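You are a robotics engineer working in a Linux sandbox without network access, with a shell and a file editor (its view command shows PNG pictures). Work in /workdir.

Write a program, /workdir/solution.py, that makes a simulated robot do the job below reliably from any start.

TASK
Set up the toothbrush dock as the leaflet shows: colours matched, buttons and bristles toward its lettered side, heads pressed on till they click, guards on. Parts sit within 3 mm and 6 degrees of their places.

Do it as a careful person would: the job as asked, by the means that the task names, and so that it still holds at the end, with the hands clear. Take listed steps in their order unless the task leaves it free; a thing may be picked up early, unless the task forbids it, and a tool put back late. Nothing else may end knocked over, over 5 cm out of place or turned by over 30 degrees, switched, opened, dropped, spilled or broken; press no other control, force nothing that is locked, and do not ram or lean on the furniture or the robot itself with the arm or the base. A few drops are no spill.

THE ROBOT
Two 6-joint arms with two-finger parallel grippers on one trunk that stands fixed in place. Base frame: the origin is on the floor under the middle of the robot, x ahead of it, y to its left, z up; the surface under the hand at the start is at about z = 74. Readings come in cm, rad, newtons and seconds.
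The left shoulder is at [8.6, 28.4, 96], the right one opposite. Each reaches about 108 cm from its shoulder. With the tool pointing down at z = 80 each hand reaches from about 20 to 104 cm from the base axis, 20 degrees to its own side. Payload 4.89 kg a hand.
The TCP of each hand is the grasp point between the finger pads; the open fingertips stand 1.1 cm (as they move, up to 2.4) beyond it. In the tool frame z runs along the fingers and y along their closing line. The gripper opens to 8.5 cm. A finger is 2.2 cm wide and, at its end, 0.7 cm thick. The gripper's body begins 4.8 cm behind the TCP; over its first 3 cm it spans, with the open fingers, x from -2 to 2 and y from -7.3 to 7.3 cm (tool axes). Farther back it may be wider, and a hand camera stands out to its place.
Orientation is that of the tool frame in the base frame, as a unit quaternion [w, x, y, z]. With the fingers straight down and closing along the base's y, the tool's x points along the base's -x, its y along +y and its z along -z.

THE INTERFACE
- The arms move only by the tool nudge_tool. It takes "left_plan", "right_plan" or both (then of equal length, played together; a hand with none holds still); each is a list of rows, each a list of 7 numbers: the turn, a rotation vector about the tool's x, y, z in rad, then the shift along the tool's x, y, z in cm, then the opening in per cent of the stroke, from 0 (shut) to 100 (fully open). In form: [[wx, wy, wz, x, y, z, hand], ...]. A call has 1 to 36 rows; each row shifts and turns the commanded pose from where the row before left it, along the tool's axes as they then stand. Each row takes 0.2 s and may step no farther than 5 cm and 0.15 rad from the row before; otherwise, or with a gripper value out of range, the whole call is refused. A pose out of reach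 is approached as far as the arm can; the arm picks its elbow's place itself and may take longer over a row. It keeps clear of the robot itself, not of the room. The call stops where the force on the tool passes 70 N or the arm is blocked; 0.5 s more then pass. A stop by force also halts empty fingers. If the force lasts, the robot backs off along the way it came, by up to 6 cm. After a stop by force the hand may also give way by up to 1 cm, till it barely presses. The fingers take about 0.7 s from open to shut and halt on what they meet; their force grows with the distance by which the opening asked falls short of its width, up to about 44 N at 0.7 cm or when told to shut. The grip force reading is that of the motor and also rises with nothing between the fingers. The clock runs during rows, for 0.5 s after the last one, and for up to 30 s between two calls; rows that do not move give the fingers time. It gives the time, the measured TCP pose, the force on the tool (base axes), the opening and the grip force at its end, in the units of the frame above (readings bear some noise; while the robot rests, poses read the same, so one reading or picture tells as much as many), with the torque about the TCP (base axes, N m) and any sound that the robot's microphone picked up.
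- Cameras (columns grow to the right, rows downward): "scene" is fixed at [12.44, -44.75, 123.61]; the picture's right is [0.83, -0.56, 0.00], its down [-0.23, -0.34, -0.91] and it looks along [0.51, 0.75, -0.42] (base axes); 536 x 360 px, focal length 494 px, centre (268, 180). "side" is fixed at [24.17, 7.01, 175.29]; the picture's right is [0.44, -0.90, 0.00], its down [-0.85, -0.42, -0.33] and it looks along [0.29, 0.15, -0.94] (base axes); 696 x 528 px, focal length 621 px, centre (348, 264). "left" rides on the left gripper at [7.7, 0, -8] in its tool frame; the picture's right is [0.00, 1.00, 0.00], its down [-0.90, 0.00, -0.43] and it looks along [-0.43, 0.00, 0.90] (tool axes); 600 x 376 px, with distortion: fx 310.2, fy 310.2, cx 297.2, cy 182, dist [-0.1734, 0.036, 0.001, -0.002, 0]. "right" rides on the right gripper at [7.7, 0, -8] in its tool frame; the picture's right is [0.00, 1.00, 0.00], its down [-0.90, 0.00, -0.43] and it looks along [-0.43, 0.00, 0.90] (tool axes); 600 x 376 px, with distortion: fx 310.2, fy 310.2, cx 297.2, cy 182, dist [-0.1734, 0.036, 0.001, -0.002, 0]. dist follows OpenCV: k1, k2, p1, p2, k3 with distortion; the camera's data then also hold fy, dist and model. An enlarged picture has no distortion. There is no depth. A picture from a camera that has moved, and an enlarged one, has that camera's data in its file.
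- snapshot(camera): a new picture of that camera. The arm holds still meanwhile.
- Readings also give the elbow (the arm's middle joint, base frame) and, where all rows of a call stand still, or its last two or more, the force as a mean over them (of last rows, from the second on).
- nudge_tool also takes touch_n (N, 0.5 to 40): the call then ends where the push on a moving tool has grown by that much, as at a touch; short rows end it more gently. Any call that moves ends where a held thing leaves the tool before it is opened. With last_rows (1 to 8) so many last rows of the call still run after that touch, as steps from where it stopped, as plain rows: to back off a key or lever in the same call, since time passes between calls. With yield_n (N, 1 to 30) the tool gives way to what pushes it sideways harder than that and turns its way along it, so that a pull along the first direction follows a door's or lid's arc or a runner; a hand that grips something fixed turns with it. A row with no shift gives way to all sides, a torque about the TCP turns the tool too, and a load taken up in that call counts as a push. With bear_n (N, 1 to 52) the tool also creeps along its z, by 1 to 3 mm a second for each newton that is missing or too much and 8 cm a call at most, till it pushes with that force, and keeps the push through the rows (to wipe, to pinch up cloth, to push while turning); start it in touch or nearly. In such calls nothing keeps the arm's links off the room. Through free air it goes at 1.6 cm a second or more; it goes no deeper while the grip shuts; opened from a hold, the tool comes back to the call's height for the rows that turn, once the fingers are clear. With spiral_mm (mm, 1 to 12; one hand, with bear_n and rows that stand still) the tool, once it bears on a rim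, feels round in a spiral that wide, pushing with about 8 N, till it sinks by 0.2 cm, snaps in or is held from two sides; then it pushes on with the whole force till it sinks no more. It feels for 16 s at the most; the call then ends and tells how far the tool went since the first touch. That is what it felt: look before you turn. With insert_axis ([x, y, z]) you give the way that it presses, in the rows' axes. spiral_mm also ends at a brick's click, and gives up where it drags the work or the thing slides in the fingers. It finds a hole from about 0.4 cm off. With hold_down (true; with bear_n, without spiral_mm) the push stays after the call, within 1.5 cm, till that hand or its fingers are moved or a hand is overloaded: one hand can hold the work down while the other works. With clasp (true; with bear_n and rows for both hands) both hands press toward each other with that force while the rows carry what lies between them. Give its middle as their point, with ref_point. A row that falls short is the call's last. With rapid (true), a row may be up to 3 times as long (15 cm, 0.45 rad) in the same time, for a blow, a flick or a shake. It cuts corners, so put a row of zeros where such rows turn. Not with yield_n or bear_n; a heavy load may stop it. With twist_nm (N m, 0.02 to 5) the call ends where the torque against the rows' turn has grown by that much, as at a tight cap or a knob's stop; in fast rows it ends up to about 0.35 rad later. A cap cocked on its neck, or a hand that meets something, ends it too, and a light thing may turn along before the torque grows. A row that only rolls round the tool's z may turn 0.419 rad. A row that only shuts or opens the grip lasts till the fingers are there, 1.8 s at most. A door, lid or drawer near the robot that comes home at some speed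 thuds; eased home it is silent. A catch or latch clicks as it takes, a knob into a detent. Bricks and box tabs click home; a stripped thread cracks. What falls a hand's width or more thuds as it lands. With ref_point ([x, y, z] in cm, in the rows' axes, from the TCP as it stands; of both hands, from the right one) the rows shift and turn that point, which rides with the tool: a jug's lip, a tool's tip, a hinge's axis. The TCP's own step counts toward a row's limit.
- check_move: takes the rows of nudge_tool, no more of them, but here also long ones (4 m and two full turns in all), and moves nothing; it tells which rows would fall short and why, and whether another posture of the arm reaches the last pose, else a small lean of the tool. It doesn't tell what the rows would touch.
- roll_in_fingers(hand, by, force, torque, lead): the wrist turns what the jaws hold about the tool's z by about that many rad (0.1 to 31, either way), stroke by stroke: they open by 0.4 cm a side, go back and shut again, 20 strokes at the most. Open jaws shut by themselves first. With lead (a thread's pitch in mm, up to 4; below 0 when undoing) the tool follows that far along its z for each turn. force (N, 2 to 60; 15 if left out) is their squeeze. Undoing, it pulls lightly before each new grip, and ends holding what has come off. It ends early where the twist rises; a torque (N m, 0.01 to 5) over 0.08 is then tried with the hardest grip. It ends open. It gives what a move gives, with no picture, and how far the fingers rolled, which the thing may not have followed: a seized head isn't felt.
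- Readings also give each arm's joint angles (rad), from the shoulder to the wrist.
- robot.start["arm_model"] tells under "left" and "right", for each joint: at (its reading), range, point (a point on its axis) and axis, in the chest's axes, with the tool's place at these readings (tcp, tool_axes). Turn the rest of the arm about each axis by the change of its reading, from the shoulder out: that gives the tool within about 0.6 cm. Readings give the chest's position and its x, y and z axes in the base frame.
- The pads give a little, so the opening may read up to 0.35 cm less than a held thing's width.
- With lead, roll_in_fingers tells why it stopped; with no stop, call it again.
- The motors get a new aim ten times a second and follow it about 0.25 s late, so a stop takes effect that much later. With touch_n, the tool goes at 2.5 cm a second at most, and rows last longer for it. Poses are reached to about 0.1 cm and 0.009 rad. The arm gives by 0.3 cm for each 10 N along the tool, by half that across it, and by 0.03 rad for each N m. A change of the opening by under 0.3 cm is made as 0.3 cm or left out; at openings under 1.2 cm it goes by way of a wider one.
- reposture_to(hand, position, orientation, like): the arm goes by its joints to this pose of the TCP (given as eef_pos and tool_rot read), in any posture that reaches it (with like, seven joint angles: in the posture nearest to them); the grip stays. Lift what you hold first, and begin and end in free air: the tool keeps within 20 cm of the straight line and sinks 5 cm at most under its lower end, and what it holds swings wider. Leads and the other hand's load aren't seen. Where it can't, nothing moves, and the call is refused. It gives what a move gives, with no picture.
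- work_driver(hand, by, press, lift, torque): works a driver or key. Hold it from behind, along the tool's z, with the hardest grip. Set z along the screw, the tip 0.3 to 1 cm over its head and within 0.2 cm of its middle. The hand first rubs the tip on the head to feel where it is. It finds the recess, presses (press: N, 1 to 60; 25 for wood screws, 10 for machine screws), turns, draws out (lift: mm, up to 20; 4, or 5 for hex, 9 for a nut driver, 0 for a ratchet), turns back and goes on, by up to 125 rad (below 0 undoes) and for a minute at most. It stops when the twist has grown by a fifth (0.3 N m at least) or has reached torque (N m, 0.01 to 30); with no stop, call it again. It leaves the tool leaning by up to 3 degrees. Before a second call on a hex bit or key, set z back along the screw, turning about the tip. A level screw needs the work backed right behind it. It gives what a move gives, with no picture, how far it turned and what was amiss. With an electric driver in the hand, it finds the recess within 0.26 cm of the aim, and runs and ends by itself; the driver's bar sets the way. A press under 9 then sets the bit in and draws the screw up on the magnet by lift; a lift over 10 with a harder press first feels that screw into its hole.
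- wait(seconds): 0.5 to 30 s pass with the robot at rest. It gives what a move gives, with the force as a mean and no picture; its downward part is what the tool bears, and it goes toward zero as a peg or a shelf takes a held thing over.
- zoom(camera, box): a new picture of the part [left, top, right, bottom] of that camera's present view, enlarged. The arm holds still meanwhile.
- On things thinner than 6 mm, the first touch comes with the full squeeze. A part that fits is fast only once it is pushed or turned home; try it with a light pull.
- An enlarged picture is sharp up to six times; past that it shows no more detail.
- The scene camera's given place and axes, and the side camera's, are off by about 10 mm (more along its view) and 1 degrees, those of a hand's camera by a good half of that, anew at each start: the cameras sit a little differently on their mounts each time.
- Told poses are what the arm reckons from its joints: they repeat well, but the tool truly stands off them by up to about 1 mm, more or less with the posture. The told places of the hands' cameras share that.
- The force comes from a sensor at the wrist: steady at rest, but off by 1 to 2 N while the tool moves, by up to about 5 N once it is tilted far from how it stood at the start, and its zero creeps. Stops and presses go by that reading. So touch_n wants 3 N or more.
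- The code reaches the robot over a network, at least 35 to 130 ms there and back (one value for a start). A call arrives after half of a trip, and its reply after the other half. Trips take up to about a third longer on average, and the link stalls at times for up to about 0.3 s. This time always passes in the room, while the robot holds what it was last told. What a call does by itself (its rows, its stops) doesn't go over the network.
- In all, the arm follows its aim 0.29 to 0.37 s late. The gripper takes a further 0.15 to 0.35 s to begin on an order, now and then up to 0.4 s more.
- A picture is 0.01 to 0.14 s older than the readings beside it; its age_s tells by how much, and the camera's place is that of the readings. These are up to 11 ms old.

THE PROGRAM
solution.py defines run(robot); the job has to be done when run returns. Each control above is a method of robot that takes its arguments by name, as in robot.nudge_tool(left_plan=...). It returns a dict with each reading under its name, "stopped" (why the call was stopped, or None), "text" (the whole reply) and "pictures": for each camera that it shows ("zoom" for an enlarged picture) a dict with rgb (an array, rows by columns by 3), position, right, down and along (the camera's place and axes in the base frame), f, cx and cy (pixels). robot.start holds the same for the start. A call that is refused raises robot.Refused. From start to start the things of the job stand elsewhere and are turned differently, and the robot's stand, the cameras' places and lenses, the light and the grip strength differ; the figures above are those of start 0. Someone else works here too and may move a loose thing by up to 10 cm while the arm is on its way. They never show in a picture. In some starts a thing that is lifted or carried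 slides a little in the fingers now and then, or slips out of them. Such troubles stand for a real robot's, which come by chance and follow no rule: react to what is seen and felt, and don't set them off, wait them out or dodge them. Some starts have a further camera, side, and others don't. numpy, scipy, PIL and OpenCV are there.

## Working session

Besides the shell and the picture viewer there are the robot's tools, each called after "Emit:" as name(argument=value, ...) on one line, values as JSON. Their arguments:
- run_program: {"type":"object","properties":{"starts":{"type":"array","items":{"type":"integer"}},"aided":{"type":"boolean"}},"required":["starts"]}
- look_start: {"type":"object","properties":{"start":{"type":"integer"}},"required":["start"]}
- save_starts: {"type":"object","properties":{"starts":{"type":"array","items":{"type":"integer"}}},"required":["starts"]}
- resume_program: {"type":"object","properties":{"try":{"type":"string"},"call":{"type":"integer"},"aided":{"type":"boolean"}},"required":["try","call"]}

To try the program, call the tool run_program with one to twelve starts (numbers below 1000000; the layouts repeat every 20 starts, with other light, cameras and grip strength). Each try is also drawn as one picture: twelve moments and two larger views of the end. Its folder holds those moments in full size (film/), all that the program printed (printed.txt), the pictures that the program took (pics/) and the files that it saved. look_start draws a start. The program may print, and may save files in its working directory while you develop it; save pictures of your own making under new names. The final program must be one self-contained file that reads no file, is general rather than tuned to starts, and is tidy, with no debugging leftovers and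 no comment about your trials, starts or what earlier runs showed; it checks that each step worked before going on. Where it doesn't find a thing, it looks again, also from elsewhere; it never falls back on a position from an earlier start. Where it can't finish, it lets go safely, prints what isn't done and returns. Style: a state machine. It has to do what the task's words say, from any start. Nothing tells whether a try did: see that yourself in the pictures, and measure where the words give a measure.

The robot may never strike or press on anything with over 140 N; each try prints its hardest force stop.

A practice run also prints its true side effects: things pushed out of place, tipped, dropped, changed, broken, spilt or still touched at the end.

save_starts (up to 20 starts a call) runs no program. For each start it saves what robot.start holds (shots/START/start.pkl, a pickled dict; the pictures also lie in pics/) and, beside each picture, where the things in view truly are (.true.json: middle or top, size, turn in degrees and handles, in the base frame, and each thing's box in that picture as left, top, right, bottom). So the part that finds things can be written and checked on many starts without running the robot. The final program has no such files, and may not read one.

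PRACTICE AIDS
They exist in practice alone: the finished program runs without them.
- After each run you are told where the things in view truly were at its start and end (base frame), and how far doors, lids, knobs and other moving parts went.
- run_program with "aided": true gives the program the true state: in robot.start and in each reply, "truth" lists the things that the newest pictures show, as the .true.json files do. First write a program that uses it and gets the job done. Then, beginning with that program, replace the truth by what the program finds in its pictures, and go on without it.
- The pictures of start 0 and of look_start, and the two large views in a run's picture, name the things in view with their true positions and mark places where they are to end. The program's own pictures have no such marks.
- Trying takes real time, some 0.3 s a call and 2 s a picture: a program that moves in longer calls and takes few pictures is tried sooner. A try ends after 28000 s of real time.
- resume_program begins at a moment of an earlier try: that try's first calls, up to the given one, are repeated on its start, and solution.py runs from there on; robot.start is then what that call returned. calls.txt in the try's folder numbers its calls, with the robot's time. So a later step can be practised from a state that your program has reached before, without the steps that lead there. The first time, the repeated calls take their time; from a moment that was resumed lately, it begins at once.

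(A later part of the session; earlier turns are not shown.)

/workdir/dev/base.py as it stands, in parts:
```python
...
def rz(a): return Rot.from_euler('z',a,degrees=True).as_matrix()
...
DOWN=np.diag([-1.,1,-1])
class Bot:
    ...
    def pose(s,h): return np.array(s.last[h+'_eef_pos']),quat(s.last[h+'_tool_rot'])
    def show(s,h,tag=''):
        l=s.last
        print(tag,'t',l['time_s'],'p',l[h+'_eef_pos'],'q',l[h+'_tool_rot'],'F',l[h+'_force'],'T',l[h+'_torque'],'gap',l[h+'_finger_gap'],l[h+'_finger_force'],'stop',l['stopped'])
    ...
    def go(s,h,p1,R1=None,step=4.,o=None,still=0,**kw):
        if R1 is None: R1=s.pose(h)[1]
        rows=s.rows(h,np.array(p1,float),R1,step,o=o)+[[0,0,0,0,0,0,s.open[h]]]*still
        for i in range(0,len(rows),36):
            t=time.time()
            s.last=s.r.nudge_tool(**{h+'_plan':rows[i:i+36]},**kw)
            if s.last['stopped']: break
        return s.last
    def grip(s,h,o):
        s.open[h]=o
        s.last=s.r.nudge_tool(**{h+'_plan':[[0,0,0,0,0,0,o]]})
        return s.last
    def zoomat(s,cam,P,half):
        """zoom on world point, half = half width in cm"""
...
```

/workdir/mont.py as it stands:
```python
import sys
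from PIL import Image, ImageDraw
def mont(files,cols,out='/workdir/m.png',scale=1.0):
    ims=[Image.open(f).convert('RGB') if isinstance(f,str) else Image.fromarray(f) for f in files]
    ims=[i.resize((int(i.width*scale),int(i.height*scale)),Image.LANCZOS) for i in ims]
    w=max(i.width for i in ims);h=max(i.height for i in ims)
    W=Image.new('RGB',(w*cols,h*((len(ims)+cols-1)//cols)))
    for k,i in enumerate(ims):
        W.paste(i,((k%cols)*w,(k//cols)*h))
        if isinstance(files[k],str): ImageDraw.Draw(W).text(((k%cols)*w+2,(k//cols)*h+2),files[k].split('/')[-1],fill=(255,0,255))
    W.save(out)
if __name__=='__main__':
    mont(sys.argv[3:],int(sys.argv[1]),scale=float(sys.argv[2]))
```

Emit:
run_program(starts=[0])

```text
start 0: the program crashed; ended at 134 s after 79 calls; force stops 0; side effects: none; picture: runs/005_start0/film.png
truly, at the start (base frame, cm): toothbrush dock middle [53.1, 22.4, 75.8], turned -3.0 degrees; blue toothbrush handle middle [59.2, 48.6, 82.7], turned -96.0 degrees; blue marker ring middle [46.8, 53.5, 75.0], turned -128.0 degrees; bristle guard middle [60.2, -3.5, 75.7], turned -143.0 degrees; green toothbrush handle middle [60.3, 59.7, 82.7], turned -96.0 degrees; green marker ring middle [56.0, 53.3, 75.0], turned -102.0 degrees; bristle guard middle [51.9, 2.4, 75.7], turned 1.0 degrees; orange toothbrush handle middle [58.6, 43.0, 82.7], turned -96.0 degrees; orange marker ring middle [58.4, 71.8, 74.4], turned -109.0 degrees; bristle guard middle [55.1, -5.6, 75.7], turned -169.0 degrees; purple toothbrush handle middle [59.8, 54.1, 82.7], turned -96.0 degrees; purple marker ring middle [51.5, 52.8, 75.0], turned 138.0 degrees; bristle guard middle [60.1, 2.9, 75.7], turned -58.0 degrees; brush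 head middle [64.5, 3.7, 78.4], turned -89.0 degrees; brush head middle [64.7, -1.7, 78.4], turned -89.0 degrees; brush head middle [64.8, -7.1, 78.4], turned -89.0 degrees
truly, at the end (base frame, cm): toothbrush dock middle [53.1, 22.4, 75.8], turned -3.0 degrees; blue toothbrush handle middle [59.2, 48.6, 82.7], turned -96.0 degrees; blue marker ring middle [46.8, 53.5, 75.0], turned -128.0 degrees; bristle guard middle [60.2, -3.5, 75.7], turned -143.0 degrees; green toothbrush handle middle [60.3, 59.7, 82.7], turned -96.0 degrees; green marker ring middle [56.0, 53.3, 75.0], turned -102.0 degrees; bristle guard middle [51.9, 2.4, 75.7], turned 1.0 degrees; orange toothbrush handle middle [58.6, 43.0, 82.8], turned -99.0 degrees; orange marker ring middle [58.4, 71.8, 74.4], turned -109.0 degrees; bristle guard middle [55.1, -5.6, 75.7], turned -169.0 degrees; purple toothbrush handle middle [59.8, 54.1, 82.7], turned -96.0 degrees; purple marker ring middle [51.5, 52.9, 75.0], turned 137.0 degrees; bristle guard middle [60.0, 2.9, 75.7], turned -58.0 degrees; brush head middle [64.5, 3.7, 78.4], turned -90.0 degrees; brush head middle [64.6, -1.7, 78.4], turned -88.0 degrees; brush head middle [64.8, -7.1, 78.4], turned -89.0 degrees
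961, -0.002] F [0.0, 0.3, -0.5] T [-0.03, 0.01, -0.04] gap 1.76 44.2 stop None
 t 65.6 p [34.54, -1.15, 111.48] q [-0.157, 0.157, 0.691, -0.688] F [-2.7, 4.8, 1.7] T [0.18, 0.05, 0.62] gap 1.76 43.8 stop None
back t 78.3 p [59.98, 2.89, 78.03] q [0.0, -0.276, 0.961, 0.0] F [0.4, 0.3, 0.2] T [-0.01, 0.02, -0.02] gap 1.76 43.5 stop stopped in row 14 (left hand): the force on the tool changed by as much as was asked; the commanded pose now lies on the row's line, as far along as the tool got
ring t 90.5 p [51.35, 52.83, 77.17] q [0.001, -0.003, 1.0, 0.001] F [-0.3, 0.2, 0.4] T [-0.03, -0.05, 0.0] gap 1.88 43.6 stop None
 t 93.3 p [51.34, 52.8, 110.06] q [0.001, 0.002, 1.0, -0.002] F [0.2, 0.2, -1.1] T [-0.02, 0.02, -0.02] gap 1.88 43.8 stop None
 t 106.8 p [34.25, -1.9, 111.59] q [-0.158, 0.159, 0.69, -0.689] F [-3.1, 5.5, 1.8] T [0.2, 0.05, 0.69] gap 1.88 44.0 stop None
back t 120.4 p [51.41, 52.84, 77.14] q [0.0, 0.0, 1.0, 0.002] F [-0.1, 0.7, 0.7] T [-0.1, 0.0, -0.02] gap 1.88 44.1 stop stopped in row 15 (left hand): the force on the tool changed by as much as was asked; the commanded pose now lies on the row's line, as far along as the tool got
handle t 131.8 p [58.48, 43.07, 87.49] q [-0.002, 0.707, -0.707, 0.001] F [-0.7, 0.2, 0.1] T [-0.02, -0.06, 0.0] gap 2.64 43.4 stop None
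 t 133.5 p [58.51, 42.93, 102.65] q [-0.001, 0.707, -0.707, -0.001] F [-0.5, 0.8, -0.7] T [-0.13, -0.06, -0.05] gap 0.0 35.8 stop stopped in row 5 (left hand): the held thing left the tool; the commanded pose is now the measured one
Traceback (most recent call last):
  File "solution.py", line 62, in run
    zo(name+'_held',L,[*P,110-length/2],half)
    ~~^^^^^^^^^^^^^^^^^^^^^^^^^^^^^^^^^^^^^^^
  File "solution.py", line 52, in zo
    out[name]=(b.pose(L),b.zoomat(cam,P,half)['pictures']['zoom'])
                         ~~~~~~~~^^^^^^^^^^^^
  File "solution.py", line 45, in zoomat
    return s.r.zoom(camera=cam,box=[int(u-hw),int(w-hh),int(u+hw),int(w+hh)])
           ~~~~~~~~^^^^^^^^^^^^^^^^^^^^^^^^^^^^^^^^^^^^^^^^^^^^^^^^^^^^^^^^^^
Refused: -289 is not a number from 0 to 600
```

```bash
cd /workdir; d=$(ls -d runs/* | tail -1); python3 mont.py 7 0.48 $d/pics/*zoom.png
```

```text
(no output)
```

View /workdir/m.png

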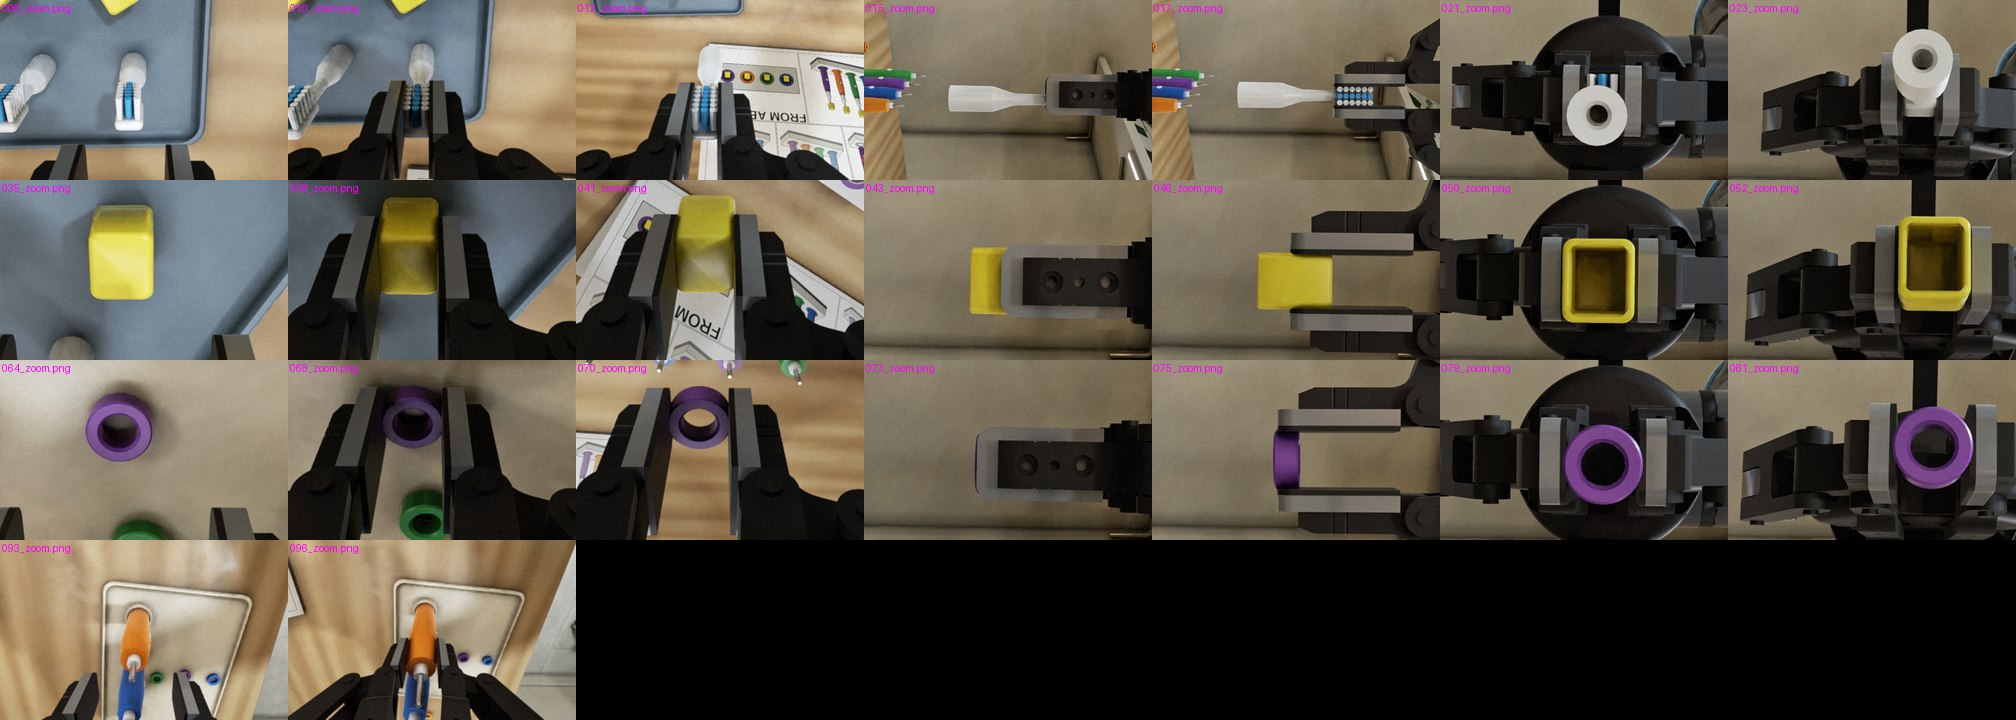

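```bash
cd /workdir; python3 - <<'E'
from mont import mont
from PIL import Image
import numpy as np, json
d='runs/005_start0/pics/'
def crop(n,box,k): 
    im=Image.open(d+n+'_zoom.png').convert('RGB').crop(box); return np.array(im.resize((int(im.width*k),int(im.height*k)),Image.BICUBIC))
mont([crop('021',(230,140,430,340),3),crop('050',(230,110,430,310),3),crop('081',(330,80,530,280),3),crop('015',(160,150,400,260),2.5),crop('017',(160,140,470,260),1.93),crop('046',(200,130,400,290),3)],3)
for n in('021','050','081','015','017','046'): print(json.load(open(d+n+'_zoom.json'))['f'])
E
head -8 runs/005_start0/printed.txt | cut -c1-170
```

```text
1848.8
1848.8
1844.0
910.0
910.0
1618.6
 t 5.1 p [31.85, -15.16, 112.08] q [-0.003, 0.001, 0.719, 0.695] F [-2.4, 0.1, -0.2] T [0.11, -0.02, -0.33] gap 8.52 0.1 stop stopped in row 12 (right hand): the arm was 
head t 12.8 p [64.36, 3.69, 82.4] q [0.001, 0.0, 1.0, -0.001] F [-0.1, 0.5, -0.2] T [-0.06, -0.02, -0.02] gap 1.2 43.8 stop None
 t 15.2 p [64.47, 3.71, 110.02] q [-0.001, 0.0, 1.0, 0.001] F [-0.1, 0.7, -0.6] T [-0.1, -0.02, -0.04] gap 1.2 44.1 stop None
 t 27.5 p [36.52, 2.83, 111.48] q [-0.158, 0.155, 0.69, -0.689] F [-3.6, 4.9, 1.5] T [0.16, 0.06, 0.72] gap 1.2 43.9 stop None
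back t 40.3 p [64.38, 3.62, 82.42] q [0.0, 0.003, 1.0, 0.002] F [0.0, 0.6, 0.0] T [-0.07, 0.01, -0.02] gap 1.2 43.9 stop stopped in row 15 (left hand): the force on the t
guard t 50.7 p [59.97, 2.87, 78.03] q [0.002, -0.277, 0.961, 0.003] F [-0.4, 0.5, -0.2] T [-0.08, -0.04, 0.0] gap 1.76 44.5 stop None
 t 53.3 p [59.81, 3.04, 110.02] q [0.0, -0.277, 0.961, -0.002] F [0.0, 0.3, -0.5] T [-0.03, 0.01, -0.04] gap 1.76 44.2 stop None
 t 65.6 p [34.54, -1.15, 111.48] q [-0.157, 0.157, 0.691, -0.688] F [-2.7, 4.8, 1.7] T [0.18, 0.05, 0.62] gap 1.76 43.8 stop None
```

View /workdir/m.png

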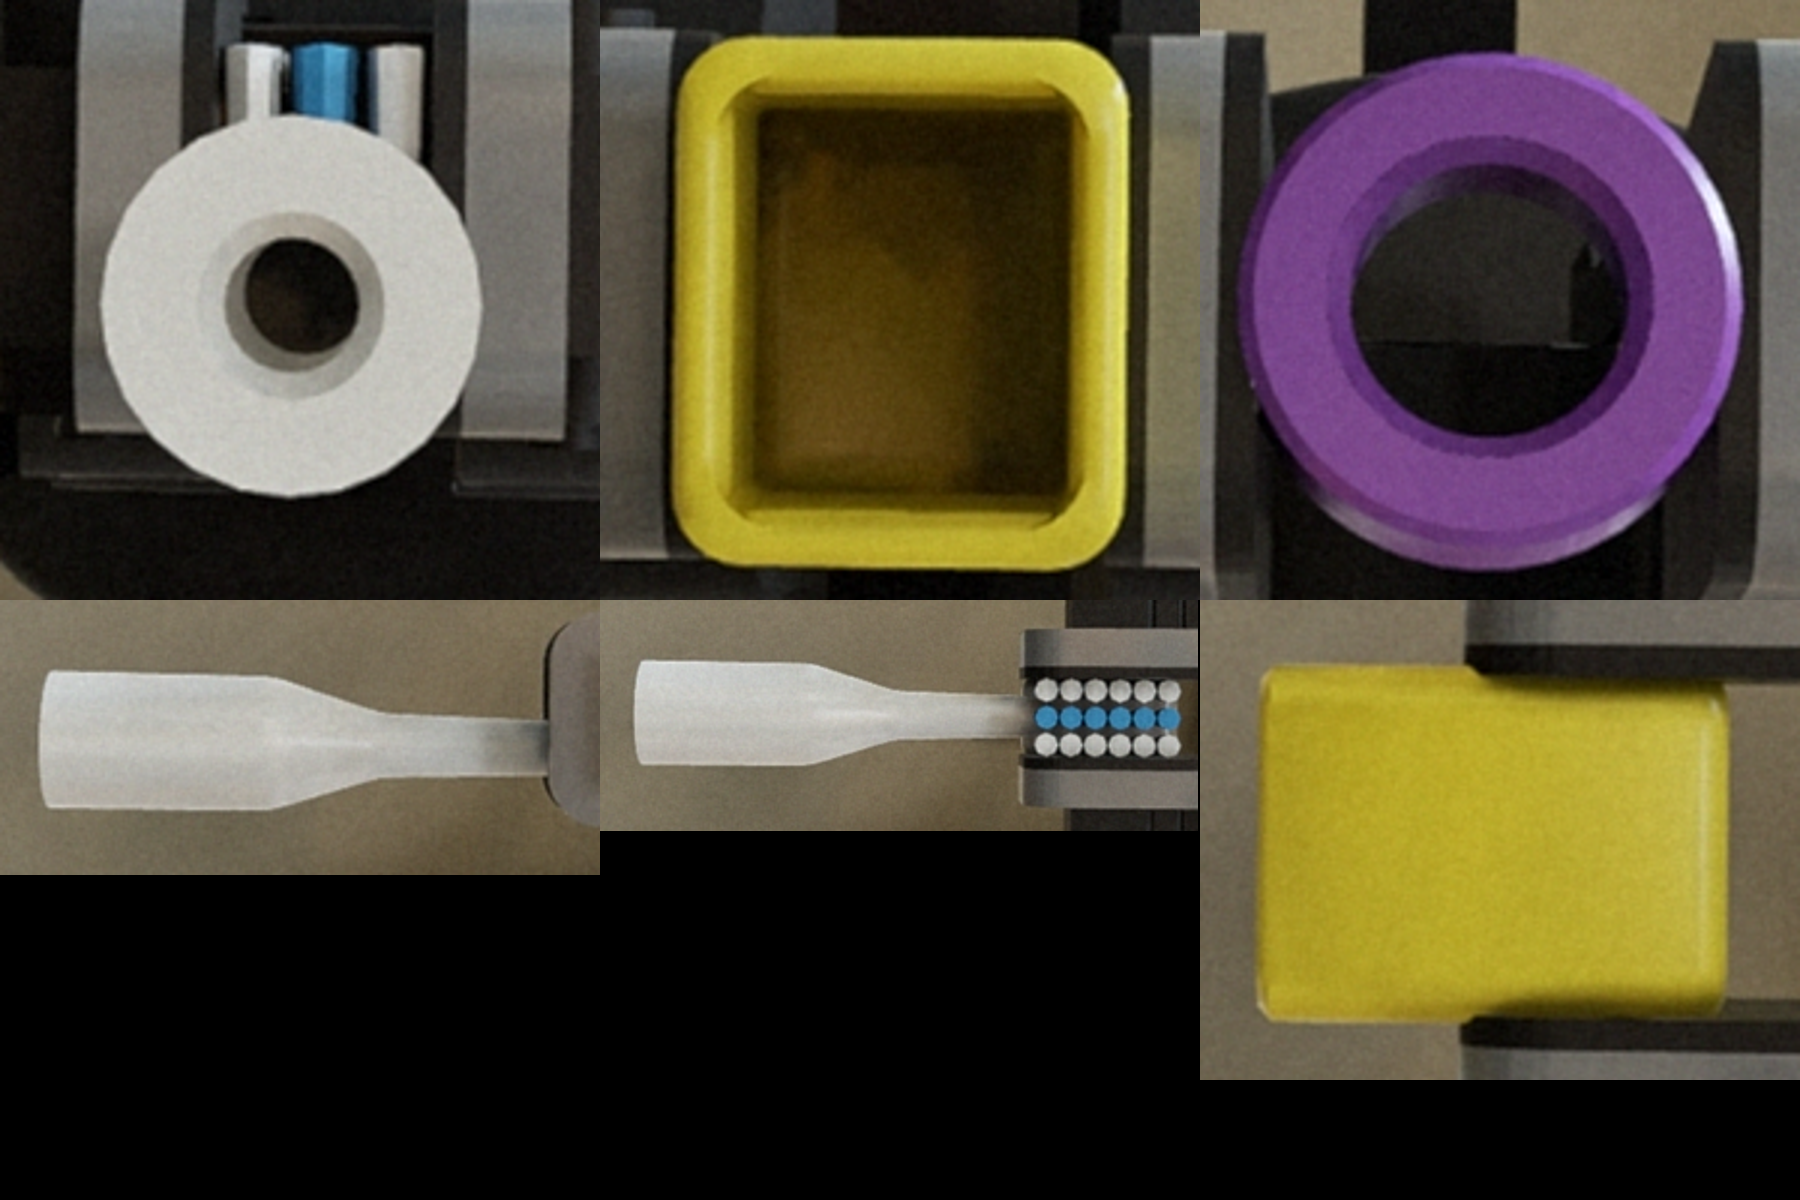

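```bash
cd /workdir; head -1 runs/005_start0/printed.txt | cut -c130-; cat > dev/e4.py <<'E'
def run(robot):
    b=Bot(robot); L='left'
    b.go('right',[24,-21,118],DOWN)
    def step(dz,n,tag):
        for i in range(n):
            b.last=robot.nudge_tool(left_plan=[[0,0,0,0,0,dz,b.open[L]]]+[[0,0,0,0,0,0,b.open[L]]]*2); l=b.last
            print(tag,l['left_eef_pos'],l['left_force'],l['left_finger_gap'],l['stopped'],[ (k,v) for k,v in l.items() if 'sound' in k or 'heard' in k or 'micro' in k])
    def truth(name):
        r=robot.snapshot(camera='side')
        print([(t['name'],t['centre'],t['yaw'],t['tilt'],t['foot_top_z']) for t in r['truth'] if name in t['name'] and abs(t['centre'][1]-22)<4])
    S=np.array([55.93,22.24])
    def pick(P,zg,o,yaw):
        R=rz(yaw)@DOWN
        b.go(L,[P[0],P[1],106],R,o=o)
        b.go(L,[P[0],P[1],zg+4],R,still=1)
        b.go(L,[P[0],P[1],zg],R,step=2,still=1)
        b.grip(L,0); b.show(L)
    pick([58.45,43.0],86.8,55,-96)
    step(-.3,4,'lift')
    step(-1,4,'lift')
    b.go(L,[58.45,43,96],step=2); b.show(L)
    R=rz(-3)@DOWN
    b.go(L,[*S,96],R,step=3); b.show(L)
    b.go(L,[*S,91],R,step=2,still=1); b.show(L)
    b.zoomat(L,[*S,79],6)
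    b.go(L,[*S,86],R,step=.3,touch_n=5); b.show(L,'handle')
    b.grip(L,55); b.go(L,[*S,104],R); truth('orange')
    pick([58.25,71.8],76.55,45,0)
    b.go(L,[58.25,71.8,100],R); b.go(L,[*S,100],R);  b.go(L,[*S,94.2],R,step=2,still=1); b.show(L)
    b.zoomat(L,[*S,91],3)
    b.go(L,[*S,90],R,step=.2,touch_n=4); b.show(L,'ring')
    b.zoomat(L,[*S,89],3)
    b.grip(L,45); b.go(L,[*S,100],R); b.zoomat(L,[*S,89],3);truth('orange')
    pick([64.35,3.7],82.4,30,1)
    R=rz(86)@DOWN
    b.go(L,[64.35,3.7,104]); b.go(L,[*S,104],R);  b.go(L,[*S,99.8],R,step=2,still=1); b.show(L)
    b.zoomat(L,[*S,92],4)
    b.go(L,[*S,95],R,step=.2,touch_n=4); b.show(L,'head')
    b.zoomat(L,[*S,90],4)
    for i in range(12):
        step(.15,1,'press')
        if b.last['left_force'][2]>48: break
    print(b.last['text'][-300:])
    b.zoomat(L,[*S,90],4)
    b.grip(L,30); b.go(L,[*S,104],R); b.zoomat(L,[*S,92],6);truth('')
    pick([59.95,2.9],78.0,45,-58+90)
    b.go(L,[59.95,2.9,104]); R=rz(87)@DOWN
    G=S+[-.02,-.4]
    b.go(L,[*G,104],R);  b.go(L,[*G,101],R,step=2,still=1); b.show(L)
    b.zoomat(L,[*S,96],4)
    b.go(L,[*G,97],R,step=.2,touch_n=4); b.show(L,'guard')
    step(.15,4,'press')
    b.zoomat(L,[*S,96],4)
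    b.grip(L,45); b.go(L,[*S,106],R); b.zoomat(L,[*S,94],6);truth('')
    robot.zoom(camera='scene',box=[210,120,330,260])
E
cat dev/base.py dev/e4.py > solution.py
```

```text
pped in row 12 (right hand): the arm was blocked; the commanded pose is now the measured one
```

Emit:
run_program(starts=[0], aided=true)

```text
start 0: the program ran to its end; ended at 119 s after 81 calls; force stops 0; side effects: none; picture: runs/006_start0/film.png
truly, at the start (base frame, cm): toothbrush dock middle [53.1, 22.4, 75.8], turned -3.0 degrees; blue toothbrush handle middle [59.2, 48.6, 82.7], turned -96.0 degrees; blue marker ring middle [46.8, 53.5, 75.0], turned -128.0 degrees; bristle guard middle [60.2, -3.5, 75.7], turned -143.0 degrees; green toothbrush handle middle [60.3, 59.7, 82.7], turned -96.0 degrees; green marker ring middle [56.0, 53.3, 75.0], turned -102.0 degrees; bristle guard middle [51.9, 2.4, 75.7], turned 1.0 degrees; orange toothbrush handle middle [58.6, 43.0, 82.7], turned -96.0 degrees; orange marker ring middle [58.4, 71.8, 74.4], turned -109.0 degrees; bristle guard middle [55.1, -5.6, 75.7], turned -169.0 degrees; purple toothbrush handle middle [59.8, 54.1, 82.7], turned -96.0 degrees; purple marker ring middle [51.5, 52.8, 75.0], turned 138.0 degrees; bristle guard middle [60.1, 2.9, 75.7], turned -58.0 degrees; brush head middle [64.5, 3.7, 78.4], turned -89.0 degrees; brush head middle [64.7, -1.7, 78.4], turned -89.0 degrees; brush head middle [64.8, -7.1, 78.4], turned -89.0 degrees
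truly, at the end (base frame, cm): toothbrush dock middle [53.1, 22.4, 75.8], turned -3.0 degrees; blue toothbrush handle middle [59.2, 48.6, 82.7], turned -96.0 degrees; blue marker ring middle [46.8, 53.5, 75.0], turned -128.0 degrees; bristle guard middle [60.2, -3.5, 75.7], turned -143.0 degrees; green toothbrush handle middle [60.3, 59.7, 82.7], turned -96.0 degrees; green marker ring middle [56.0, 53.3, 75.0], turned -102.0 degrees; bristle guard middle [51.9, 2.4, 75.7], turned 1.0 degrees; orange toothbrush handle middle [56.1, 22.3, 83.3], turned -2.0 degrees; orange marker ring middle [56.1, 22.3, 89.1], turned -113.0 degrees; bristle guard middle [55.1, -5.6, 75.7], turned -169.0 degrees; purple toothbrush handle middle [59.8, 54.1, 82.7], turned -96.0 degrees; purple marker ring middle [51.5, 52.8, 75.0], turned 138.0 degrees; bristle guard middle [56.4, 22.6, 90.6], turned -56.0 degrees; brush head middle [42.8, 30.8, 74.8], turned -140.0 degrees; brush head middle [64.6, -1.7, 78.4], turned -89.0 degrees; brush head middle [64.8, -7.1, 78.4], turned -89.0 degrees
96, 22.21, 99.82] q [0.003, -0.681, 0.732, -0.001] F [0.3, 0.5, -0.4] T [-0.07, 0.05, -0.01] gap 1.2 43.6 stop None
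head t 72.1 p [56.0, 22.21, 99.34] q [0.001, -0.683, 0.73, -0.002] F [0.2, 0.6, 0.4] T [-0.05, 0.02, -0.02] gap 1.2 43.3 stop stopped in row 6 (left hand): the force on the tool changed by as much as was asked; the commanded pose now lies on the row's line, as far along as the tool got
press [56.0, 22.21, 99.34] [0.1, 0.2, 2.5] 1.2 None []
press [56.03, 22.2, 99.34] [-0.1, 0.4, 7.0] 1.2 None []
press [56.0, 22.24, 99.34] [0.0, 0.1, 9.0] 1.2 None []
press [56.0, 22.19, 99.34] [-0.1, 0.1, 13.2] 1.2 None []
press [56.01, 22.22, 99.34] [-0.1, -0.3, 15.4] 1.2 None []
press [56.07, 22.16, 99.34] [-0.6, 0.4, 19.5] 1.2 None []
press [56.05, 22.11, 99.34] [-0.4, 0.6, 21.5] 1.2 None []
press [56.11, 22.14, 99.34] [-0.9, 0.5, 26.0] 1.2 None []
press [56.09, 22.17, 99.34] [-0.8, 0.5, 28.4] 1.2 None []
press [56.12, 22.12, 99.32] [-1.2, 0.9, 32.7] 1.2 None []
press [56.13, 22.16, 99.33] [-1.0, 0.4, 34.8] 1.2 None []
press [56.11, 22.13, 99.32] [-1.1, 0.5, 39.1] 1.2 None []
er_force: 0.0
right_joint angles: [0.358, -0.585, 0.0, 1.878, 1.292, 1.571, 0.356]
right_elbow: [-16.18, -49.61, 131.39]
left joints allow a turn about the tool's z of: [4.538, -1.396]
chest position: [-0.07, -0.03, 95.99]
chest axes: [[1.0, 0.0, 0.0008], [0.0, 1.0, 0.0003], [-0.0008, -0.0003, 1.0]]
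[('toothbrush dock', [53.1, 22.4, 75.8], -3.0, 0, [74.0, 77.6]), ('orange toothbrush handle', [56.1, 22.3, 83.3], -2.0, 0, [75.2, 91.5]), ('orange marker ring', [56.1, 22.3, 89.1], -112.0, 0, [88.7, 89.5])]
 t 99.6 p [59.89, 2.9, 78.0] q [0.0, -0.278, 0.961, 0.0] F [-0.2, 0.4, 0.1] T [-0.04, -0.03, -0.02] gap 1.76 43.5 stop None
 t 105.3 p [55.93, 21.85, 101.04] q [0.001, -0.688, 0.725, -0.001] F [0.1, 0.3, 0.2] T [-0.05, 0.02, -0.01] gap 1.76 44.1 stop None
guard t 110.3 p [55.93, 21.84, 97.01] q [0.001, -0.688, 0.725, -0.001] F [-0.6, 0.4, -0.6] T [-0.05, -0.08, -0.02] gap 1.76 44.0 stop None
press [55.94, 21.83, 96.89] [-0.7, 0.4, -0.3] 1.76 None []
press [55.93, 21.84, 96.73] [-0.2, 0.3, -0.5] 1.76 None []
press [55.92, 21.82, 96.63] [-0.3, 0.0, -0.3] 1.76 None []
press [55.94, 21.84, 96.42] [-0.2, 0.2, -0.2] 1.76 None []
[('toothbrush dock', [53.1, 22.4, 75.8], -3.0, 0, [74.0, 77.6]), ('orange toothbrush handle', [56.1, 22.3, 83.3], -2.0, 0, [75.2, 91.5]), ('orange marker ring', [56.1, 22.3, 89.1], -113.0, 0, [88.7, 89.5]), ('bristle guard', [56.4, 22.6, 90.6], -56.0, 2, [89.4, 91.8])]
```

```bash
cd /workdir; d=$(ls -d runs/* | tail -1); python3 mont.py 4 0.7 $d/pics/*zoom.png; cut -c1-150 $d/printed.txt | head -32
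```

```text
 t 9.8 p [58.46, 43.0, 86.78] q [-0.001, 0.744, 0.669, 0.001] F [0.2, 0.7, -0.3] T [-0.09, 0.02, 0.0] gap 2.68 44.1 stop None
lift [58.48, 43.0, 87.07] [0.0, 0.4, -2.1] 2.68 None []
lift [58.48, 43.0, 87.41] [-0.1, 0.4, -1.4] 2.68 None []
lift [58.49, 43.0, 87.71] [-0.2, 0.4, -1.5] 2.68 None []
lift [58.47, 42.99, 88.01] [0.0, 0.2, -2.0] 2.68 None []
lift [58.46, 43.01, 89.03] [-0.2, 0.4, -1.5] 2.68 None []
lift [58.45, 43.0, 89.99] [0.5, 0.1, -2.0] 2.68 None []
lift [58.44, 42.99, 91.01] [0.4, 0.4, -1.7] 2.68 None []
lift [58.43, 42.99, 92.02] [-0.2, 0.3, -1.6] 2.68 None []
 t 21.8 p [58.41, 42.98, 95.92] q [-0.002, 0.744, 0.669, 0.001] F [-0.3, 0.7, -1.9] T [-0.1, -0.04, -0.04] gap 2.68 43.6 stop None
 t 24.9 p [55.98, 22.22, 96.11] q [0.002, 0.029, 1.0, 0.0] F [-0.2, 0.6, -1.6] T [-0.08, -0.01, -0.02] gap 2.68 43.6 stop None
 t 26.5 p [55.96, 22.28, 90.99] q [0.002, 0.024, 1.0, -0.001] F [-0.2, 0.3, -1.3] T [-0.04, -0.02, -0.01] gap 2.68 43.3 stop None
handle t 30.2 p [55.96, 22.25, 87.36] q [0.001, 0.024, 1.0, -0.002] F [0.8, -0.2, 0.3] T [-0.15, 0.04, -0.01] gap 2.68 43.5 stop stopped in row 15 (le
[('orange toothbrush handle', [56.0, 22.3, 83.3], -2.0, 0, [75.2, 91.5])]
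 t 42.2 p [58.22, 71.75, 76.48] q [-0.001, -0.002, 1.0, -0.001] F [0.0, 0.4, 0.2] T [-0.05, 0.0, -0.02] gap 1.92 43.6 stop None
 t 49.1 p [55.92, 22.22, 94.2] q [0.0, 0.028, 1.0, 0.0] F [-0.2, 0.8, -0.3] T [-0.12, -0.01, 0.0] gap 1.92 44.1 stop None
ring t 53.5 p [55.95, 22.26, 91.19] q [-0.001, 0.024, 1.0, 0.0] F [-0.2, 0.3, 0.7] T [-0.02, 0.0, -0.01] gap 1.92 43.6 stop stopped in row 19 (left ha
[('orange toothbrush handle', [56.0, 22.3, 83.3], -2.0, 0, [75.2, 91.5]), ('orange marker ring', [56.1, 22.3, 89.1], -112.0, 0, [88.7, 89.5])]
 t 63.6 p [64.34, 3.72, 82.45] q [-0.003, -0.011, 1.0, 0.003] F [-0.1, 0.4, 0.0] T [-0.06, -0.02, -0.01] gap 1.2 43.9 stop None
 t 70.0 p [55.96, 22.21, 99.82] q [0.003, -0.681, 0.732, -0.001] F [0.3, 0.5, -0.4] T [-0.07, 0.05, -0.01] gap 1.2 43.6 stop None
head t 72.1 p [56.0, 22.21, 99.34] q [0.001, -0.683, 0.73, -0.002] F [0.2, 0.6, 0.4] T [-0.05, 0.02, -0.02] gap 1.2 43.3 stop stopped in row 6 (left h
press [56.0, 22.21, 99.34] [0.1, 0.2, 2.5] 1.2 None []
press [56.03, 22.2, 99.34] [-0.1, 0.4, 7.0] 1.2 None []
press [56.0, 22.24, 99.34] [0.0, 0.1, 9.0] 1.2 None []
press [56.0, 22.19, 99.34] [-0.1, 0.1, 13.2] 1.2 None []
press [56.01, 22.22, 99.34] [-0.1, -0.3, 15.4] 1.2 None []
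press [56.07, 22.16, 99.34] [-0.6, 0.4, 19.5] 1.2 None []
press [56.05, 22.11, 99.34] [-0.4, 0.6, 21.5] 1.2 None []
press [56.11, 22.14, 99.34] [-0.9, 0.5, 26.0] 1.2 None []
press [56.09, 22.17, 99.34] [-0.8, 0.5, 28.4] 1.2 None []
press [56.12, 22.12, 99.32] [-1.2, 0.9, 32.7] 1.2 None []
press [56.13, 22.16, 99.33] [-1.0, 0.4, 34.8] 1.2 None []
```

View /workdir/m.png

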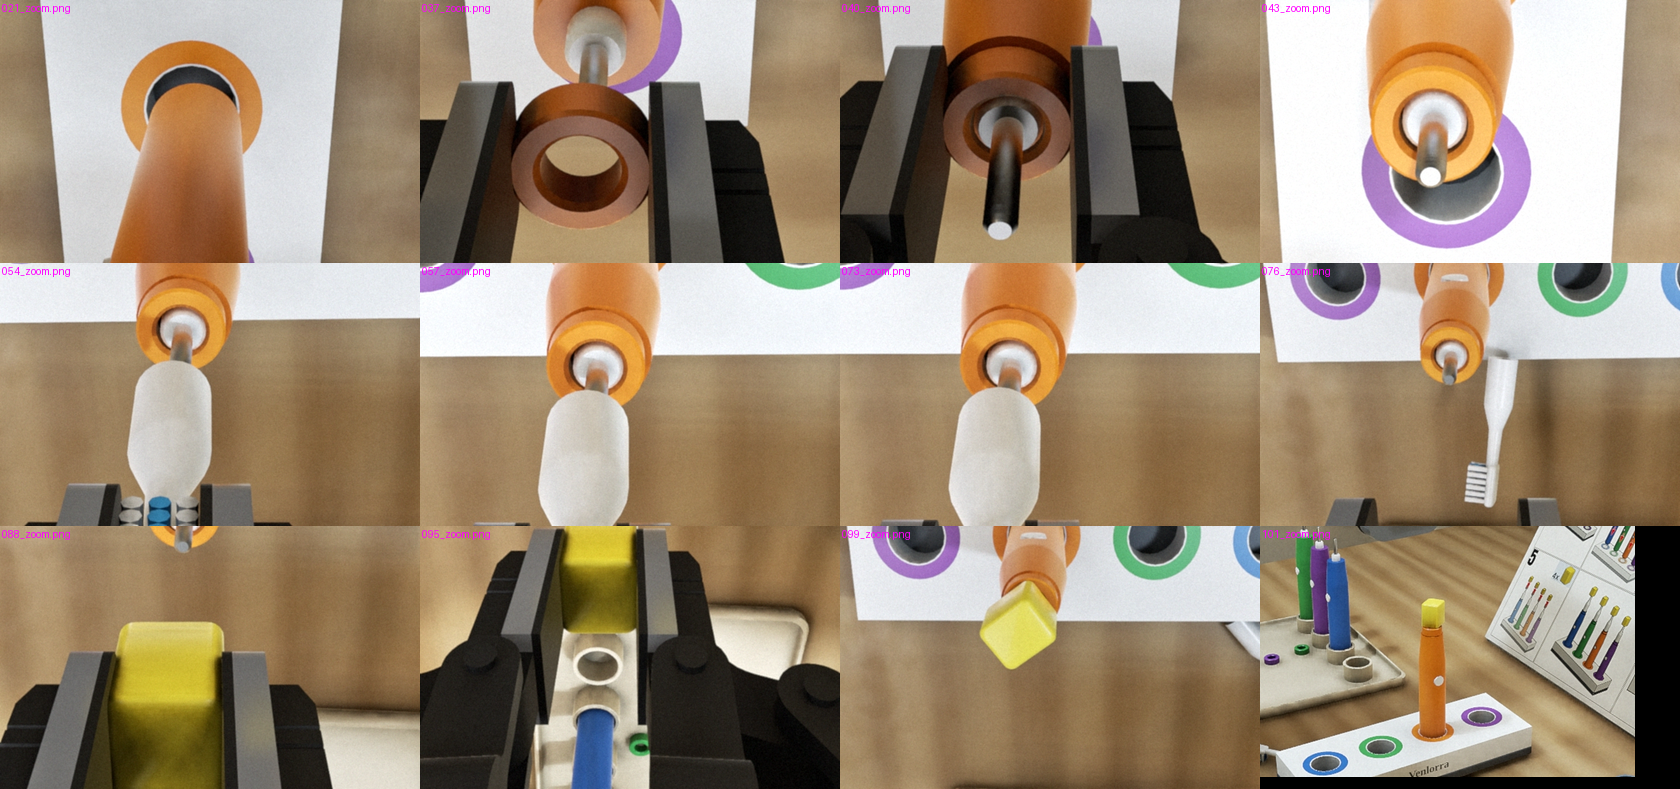

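```bash
cd /workdir
cat > dev/e5.py <<'E'
def run(robot):
    b=Bot(robot); L='left'
    b.go('right',[24,-21,118],DOWN)
    p,R=b.pose(L)
    for x,y in ((50,55),(50,35),(50,15),(50,-5),(62,-5),(66,15),(66,35),(66,55)):
        b.go(L,[x,y,108],DOWN,still=1)
        robot.zoom(camera=L,box=[0,0,600,376])
E
cat dev/base.py dev/e5.py > solution.py
```

```text
(no output)
```

Emit:
run_program(starts=[4,13,17,18])

```text
start 4: the program ran to its end; ended at 21 s after 17 calls; force stops 0; side effects: none; picture: runs/007_start4/film.png
truly, at the start (base frame, cm): toothbrush dock middle [70.9, 24.0, 75.8], turned -170.0 degrees; blue toothbrush handle middle [77.8, 49.7, 82.7], turned -90.0 degrees; blue marker ring middle [65.6, 49.4, 75.0], turned 35.0 degrees; bristle guard middle [80.6, -11.3, 75.7], turned -20.0 degrees; green toothbrush handle middle [77.8, 60.9, 82.7], turned -90.0 degrees; green marker ring middle [64.6, 45.8, 75.0], turned 1.0 degrees; bristle guard middle [70.2, -3.4, 75.7], turned -122.0 degrees; orange toothbrush handle middle [77.8, 44.1, 82.7], turned -90.0 degrees; orange marker ring middle [60.0, 67.6, 74.4], turned -178.0 degrees; bristle guard middle [70.9, -15.1, 75.7], turned 76.0 degrees; purple toothbrush handle middle [77.8, 55.3, 82.7], turned -90.0 degrees; purple marker ring middle [73.8, 55.6, 75.0], turned -176.0 degrees; bristle guard middle [66.8, -16.0, 75.7], turned -13.0 degrees; brush head middle [74.5, 3.0, 78.4], turned -81.0 degrees; brush head middle [75.4, -2.4, 78.4], turned -81.0 degrees; brush head middle [76.2, -7.7, 78.4], turned -81.0 degrees
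truly, at the end (base frame, cm): toothbrush dock middle [70.9, 24.0, 75.8], turned -170.0 degrees; blue toothbrush handle middle [77.8, 49.7, 82.7], turned -90.0 degrees; blue marker ring middle [65.6, 49.4, 75.0], turned 35.0 degrees; bristle guard middle [80.6, -11.3, 75.7], turned -20.0 degrees; green toothbrush handle middle [77.8, 60.9, 82.7], turned -90.0 degrees; green marker ring middle [64.6, 45.8, 75.0], turned 1.0 degrees; bristle guard middle [70.2, -3.4, 75.7], turned -122.0 degrees; orange toothbrush handle middle [77.8, 44.1, 82.7], turned -90.0 degrees; orange marker ring middle [60.0, 67.6, 74.4], turned -178.0 degrees; bristle guard middle [70.9, -15.1, 75.7], turned 76.0 degrees; purple toothbrush handle middle [77.8, 55.3, 82.7], turned -90.0 degrees; purple marker ring middle [73.8, 55.6, 75.0], turned -176.0 degrees; bristle guard middle [66.8, -16.0, 75.7], turned -13.0 degrees; brush head middle [74.5, 3.0, 78.4], turned -81.0 degrees; brush head middle [75.4, -2.4, 78.4], turned -81.0 degrees; brush head middle [76.2, -7.7, 78.4], turned -81.0 degrees

start 13: the program ran to its end; ended at 19 s after 17 calls; force stops 0; side effects: none; picture: runs/007_start13/film.png
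truly, at the start (base frame, cm): toothbrush dock middle [60.0, 31.5, 75.8], turned 138.0 degrees; blue toothbrush handle middle [67.8, 54.7, 82.7], turned -90.0 degrees; blue marker ring middle [61.5, 51.4, 75.0], turned 49.0 degrees; bristle guard middle [51.9, 3.2, 74.9], turned 179.0 degrees; green toothbrush handle middle [67.8, 65.9, 82.7], turned -90.0 degrees; green marker ring middle [61.5, 55.7, 75.0], turned 96.0 degrees; bristle guard middle [63.2, 6.7, 75.7], turned 42.0 degrees; orange toothbrush handle middle [67.8, 49.1, 82.7], turned -90.0 degrees; orange marker ring middle [63.0, 72.9, 74.4], turned -106.0 degrees; bristle guard middle [63.8, -10.8, 75.7], turned 42.0 degrees; purple toothbrush handle middle [67.8, 60.3, 82.7], turned -90.0 degrees; purple marker ring middle [58.3, 47.2, 75.0], turned -52.0 degrees; bristle guard middle [62.4, -4.3, 75.7], turned 125.0 degrees; brush head middle [69.1, 6.8, 78.4], turned -92.0 degrees; brush head middle [68.9, 1.4, 78.4], turned -92.0 degrees; brush head middle [68.6, -4.0, 78.4], turned -92.0 degrees
truly, at the end (base frame, cm): toothbrush dock middle [60.0, 31.5, 75.8], turned 138.0 degrees; blue toothbrush handle middle [67.8, 54.7, 82.7], turned -90.0 degrees; blue marker ring middle [61.5, 51.4, 75.0], turned 49.0 degrees; bristle guard middle [51.9, 3.2, 74.9], turned 179.0 degrees; green toothbrush handle middle [67.8, 65.9, 82.7], turned -90.0 degrees; green marker ring middle [61.5, 55.7, 75.0], turned 96.0 degrees; bristle guard middle [63.2, 6.7, 75.7], turned 42.0 degrees; orange toothbrush handle middle [67.8, 49.1, 82.7], turned -90.0 degrees; orange marker ring middle [63.0, 72.9, 74.4], turned -106.0 degrees; bristle guard middle [63.8, -10.8, 75.7], turned 42.0 degrees; purple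 toothbrush handle middle [67.8, 60.3, 82.7], turned -90.0 degrees; purple marker ring middle [58.3, 47.2, 75.0], turned -52.0 degrees; bristle guard middle [62.4, -4.3, 75.7], turned 125.0 degrees; brush head middle [69.1, 6.8, 78.4], turned -92.0 degrees; brush head middle [68.9, 1.4, 78.4], turned -92.0 degrees; brush head middle [68.6, -4.0, 78.4], turned -92.0 degrees

start 17: the program ran to its end; ended at 20 s after 17 calls; force stops 0; side effects: none; picture: runs/007_start17/film.png
truly, at the start (base frame, cm): toothbrush dock middle [57.6, 20.1, 75.8], turned 23.0 degrees; blue toothbrush handle middle [67.7, 44.6, 82.7], turned -90.0 degrees; blue marker ring middle [56.3, 40.7, 75.0], turned 76.0 degrees; bristle guard middle [53.8, 5.6, 75.0], turned -141.0 degrees; green toothbrush handle middle [67.7, 55.8, 82.7], turned -90.0 degrees; green marker ring middle [62.7, 33.8, 74.4], turned 37.0 degrees; bristle guard middle [65.1, -18.2, 75.7], turned -27.0 degrees; orange toothbrush handle middle [67.7, 39.0, 82.7], turned -90.0 degrees; orange marker ring middle [60.7, 58.4, 75.0], turned 137.0 degrees; bristle guard middle [57.0, -15.5, 75.7], turned 125.0 degrees; purple toothbrush handle middle [67.7, 50.2, 82.7], turned -90.0 degrees; purple marker ring middle [59.9, 45.6, 75.0], turned -78.0 degrees; bristle guard middle [60.5, -3.0, 75.7], turned -16.0 degrees; brush head middle [70.0, -2.7, 78.4], turned -96.0 degrees; brush head middle [69.5, -8.0, 78.4], turned -96.0 degrees; brush head middle [69.0, -13.4, 78.4], turned -96.0 degrees
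truly, at the end (base frame, cm): toothbrush dock middle [57.6, 20.1, 75.8], turned 23.0 degrees; blue toothbrush handle middle [67.7, 44.6, 82.7], turned -90.0 degrees; blue marker ring middle [56.3, 40.7, 75.0], turned 76.0 degrees; bristle guard middle [53.8, 5.6, 75.0], turned -141.0 degrees; green toothbrush handle middle [67.7, 55.8, 82.7], turned -90.0 degrees; green marker ring middle [62.7, 33.8, 74.4], turned 37.0 degrees; bristle guard middle [65.1, -18.2, 75.7], turned -27.0 degrees; orange toothbrush handle middle [67.7, 39.0, 82.7], turned -90.0 degrees; orange marker ring middle [60.7, 58.4, 75.0], turned 137.0 degrees; bristle guard middle [57.0, -15.5, 75.7], turned 125.0 degrees; purple toothbrush handle middle [67.7, 50.2, 82.7], turned -90.0 degrees; purple marker ring middle [59.9, 45.6, 75.0], turned -78.0 degrees; bristle guard middle [60.5, -3.0, 75.7], turned -16.0 degrees; brush head middle [70.0, -2.7, 78.4], turned -96.0 degrees; brush head middle [69.5, -8.0, 78.4], turned -96.0 degrees; brush head middle [69.0, -13.4, 78.4], turned -96.0 degrees

start 18: the program ran to its end; ended at 21 s after 17 calls; force stops 0; side effects: none; picture: runs/007_start18/film.png
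truly, at the start (base frame, cm): toothbrush dock middle [52.8, 10.0, 75.8], turned 32.0 degrees; blue toothbrush handle middle [57.8, 34.7, 82.7], turned -90.0 degrees; blue marker ring middle [53.2, 31.3, 75.0], turned 30.0 degrees; bristle guard middle [50.1, -17.5, 75.7], turned -121.0 degrees; green toothbrush handle middle [57.8, 45.9, 82.7], turned -90.0 degrees; green marker ring middle [52.0, 27.0, 75.0], turned -171.0 degrees; bristle guard middle [53.5, -27.5, 75.7], turned -55.0 degrees; orange toothbrush handle middle [57.8, 29.1, 82.7], turned -90.0 degrees; orange marker ring middle [46.7, 53.0, 74.4], turned -4.0 degrees; bristle guard middle [45.1, -19.2, 75.7], turned -28.0 degrees; purple toothbrush handle middle [57.8, 40.3, 82.7], turned -90.0 degrees; purple marker ring middle [46.0, 30.3, 75.0], turned 80.0 degrees; bristle guard middle [45.4, -24.4, 75.7], turned 25.0 degrees; brush head middle [56.7, -11.9, 78.4], turned -85.0 degrees; brush head middle [57.2, -17.3, 78.4], turned -85.0 degrees; brush head middle [57.7, -22.7, 78.4], turned -85.0 degrees
truly, at the end (base frame, cm): toothbrush dock middle [52.8, 10.0, 75.8], turned 32.0 degrees; blue toothbrush handle middle [57.8, 34.7, 82.7], turned -90.0 degrees; blue marker ring middle [53.2, 31.3, 75.0], turned 30.0 degrees; bristle guard middle [50.1, -17.5, 75.7], turned -121.0 degrees; green toothbrush handle middle [57.8, 45.9, 82.7], turned -90.0 degrees; green marker ring middle [52.0, 27.0, 75.0], turned -171.0 degrees; bristle guard middle [53.5, -27.5, 75.7], turned -55.0 degrees; orange toothbrush handle middle [57.8, 29.1, 82.7], turned -90.0 degrees; orange marker ring middle [46.7, 53.0, 74.4], turned -4.0 degrees; bristle guard middle [45.1, -19.2, 75.7], turned -28.0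 degrees; purple toothbrush handle middle [57.8, 40.3, 82.7], turned -90.0 degrees; purple marker ring middle [46.0, 30.3, 75.0], turned 80.0 degrees; bristle guard middle [45.4, -24.4, 75.7], turned 25.0 degrees; brush head middle [56.7, -11.9, 78.4], turned -85.0 degrees; brush head middle [57.2, -17.3, 78.4], turned -85.0 degrees; brush head middle [57.7, -22.7, 78.4], turned -85.0 degrees
```

```bash
cd /workdir; ls runs; python3 mont.py 4 0.8 $(for d in $(ls -d runs/* | tail -4); do ls $d/pics/*zoom.png | sed -n '2p;4p;5p;7p'; done)
```

```text
002_start0
003_start0
004_start0
005_start0
006_start0
007_start13
007_start17
007_start18
007_start4
```

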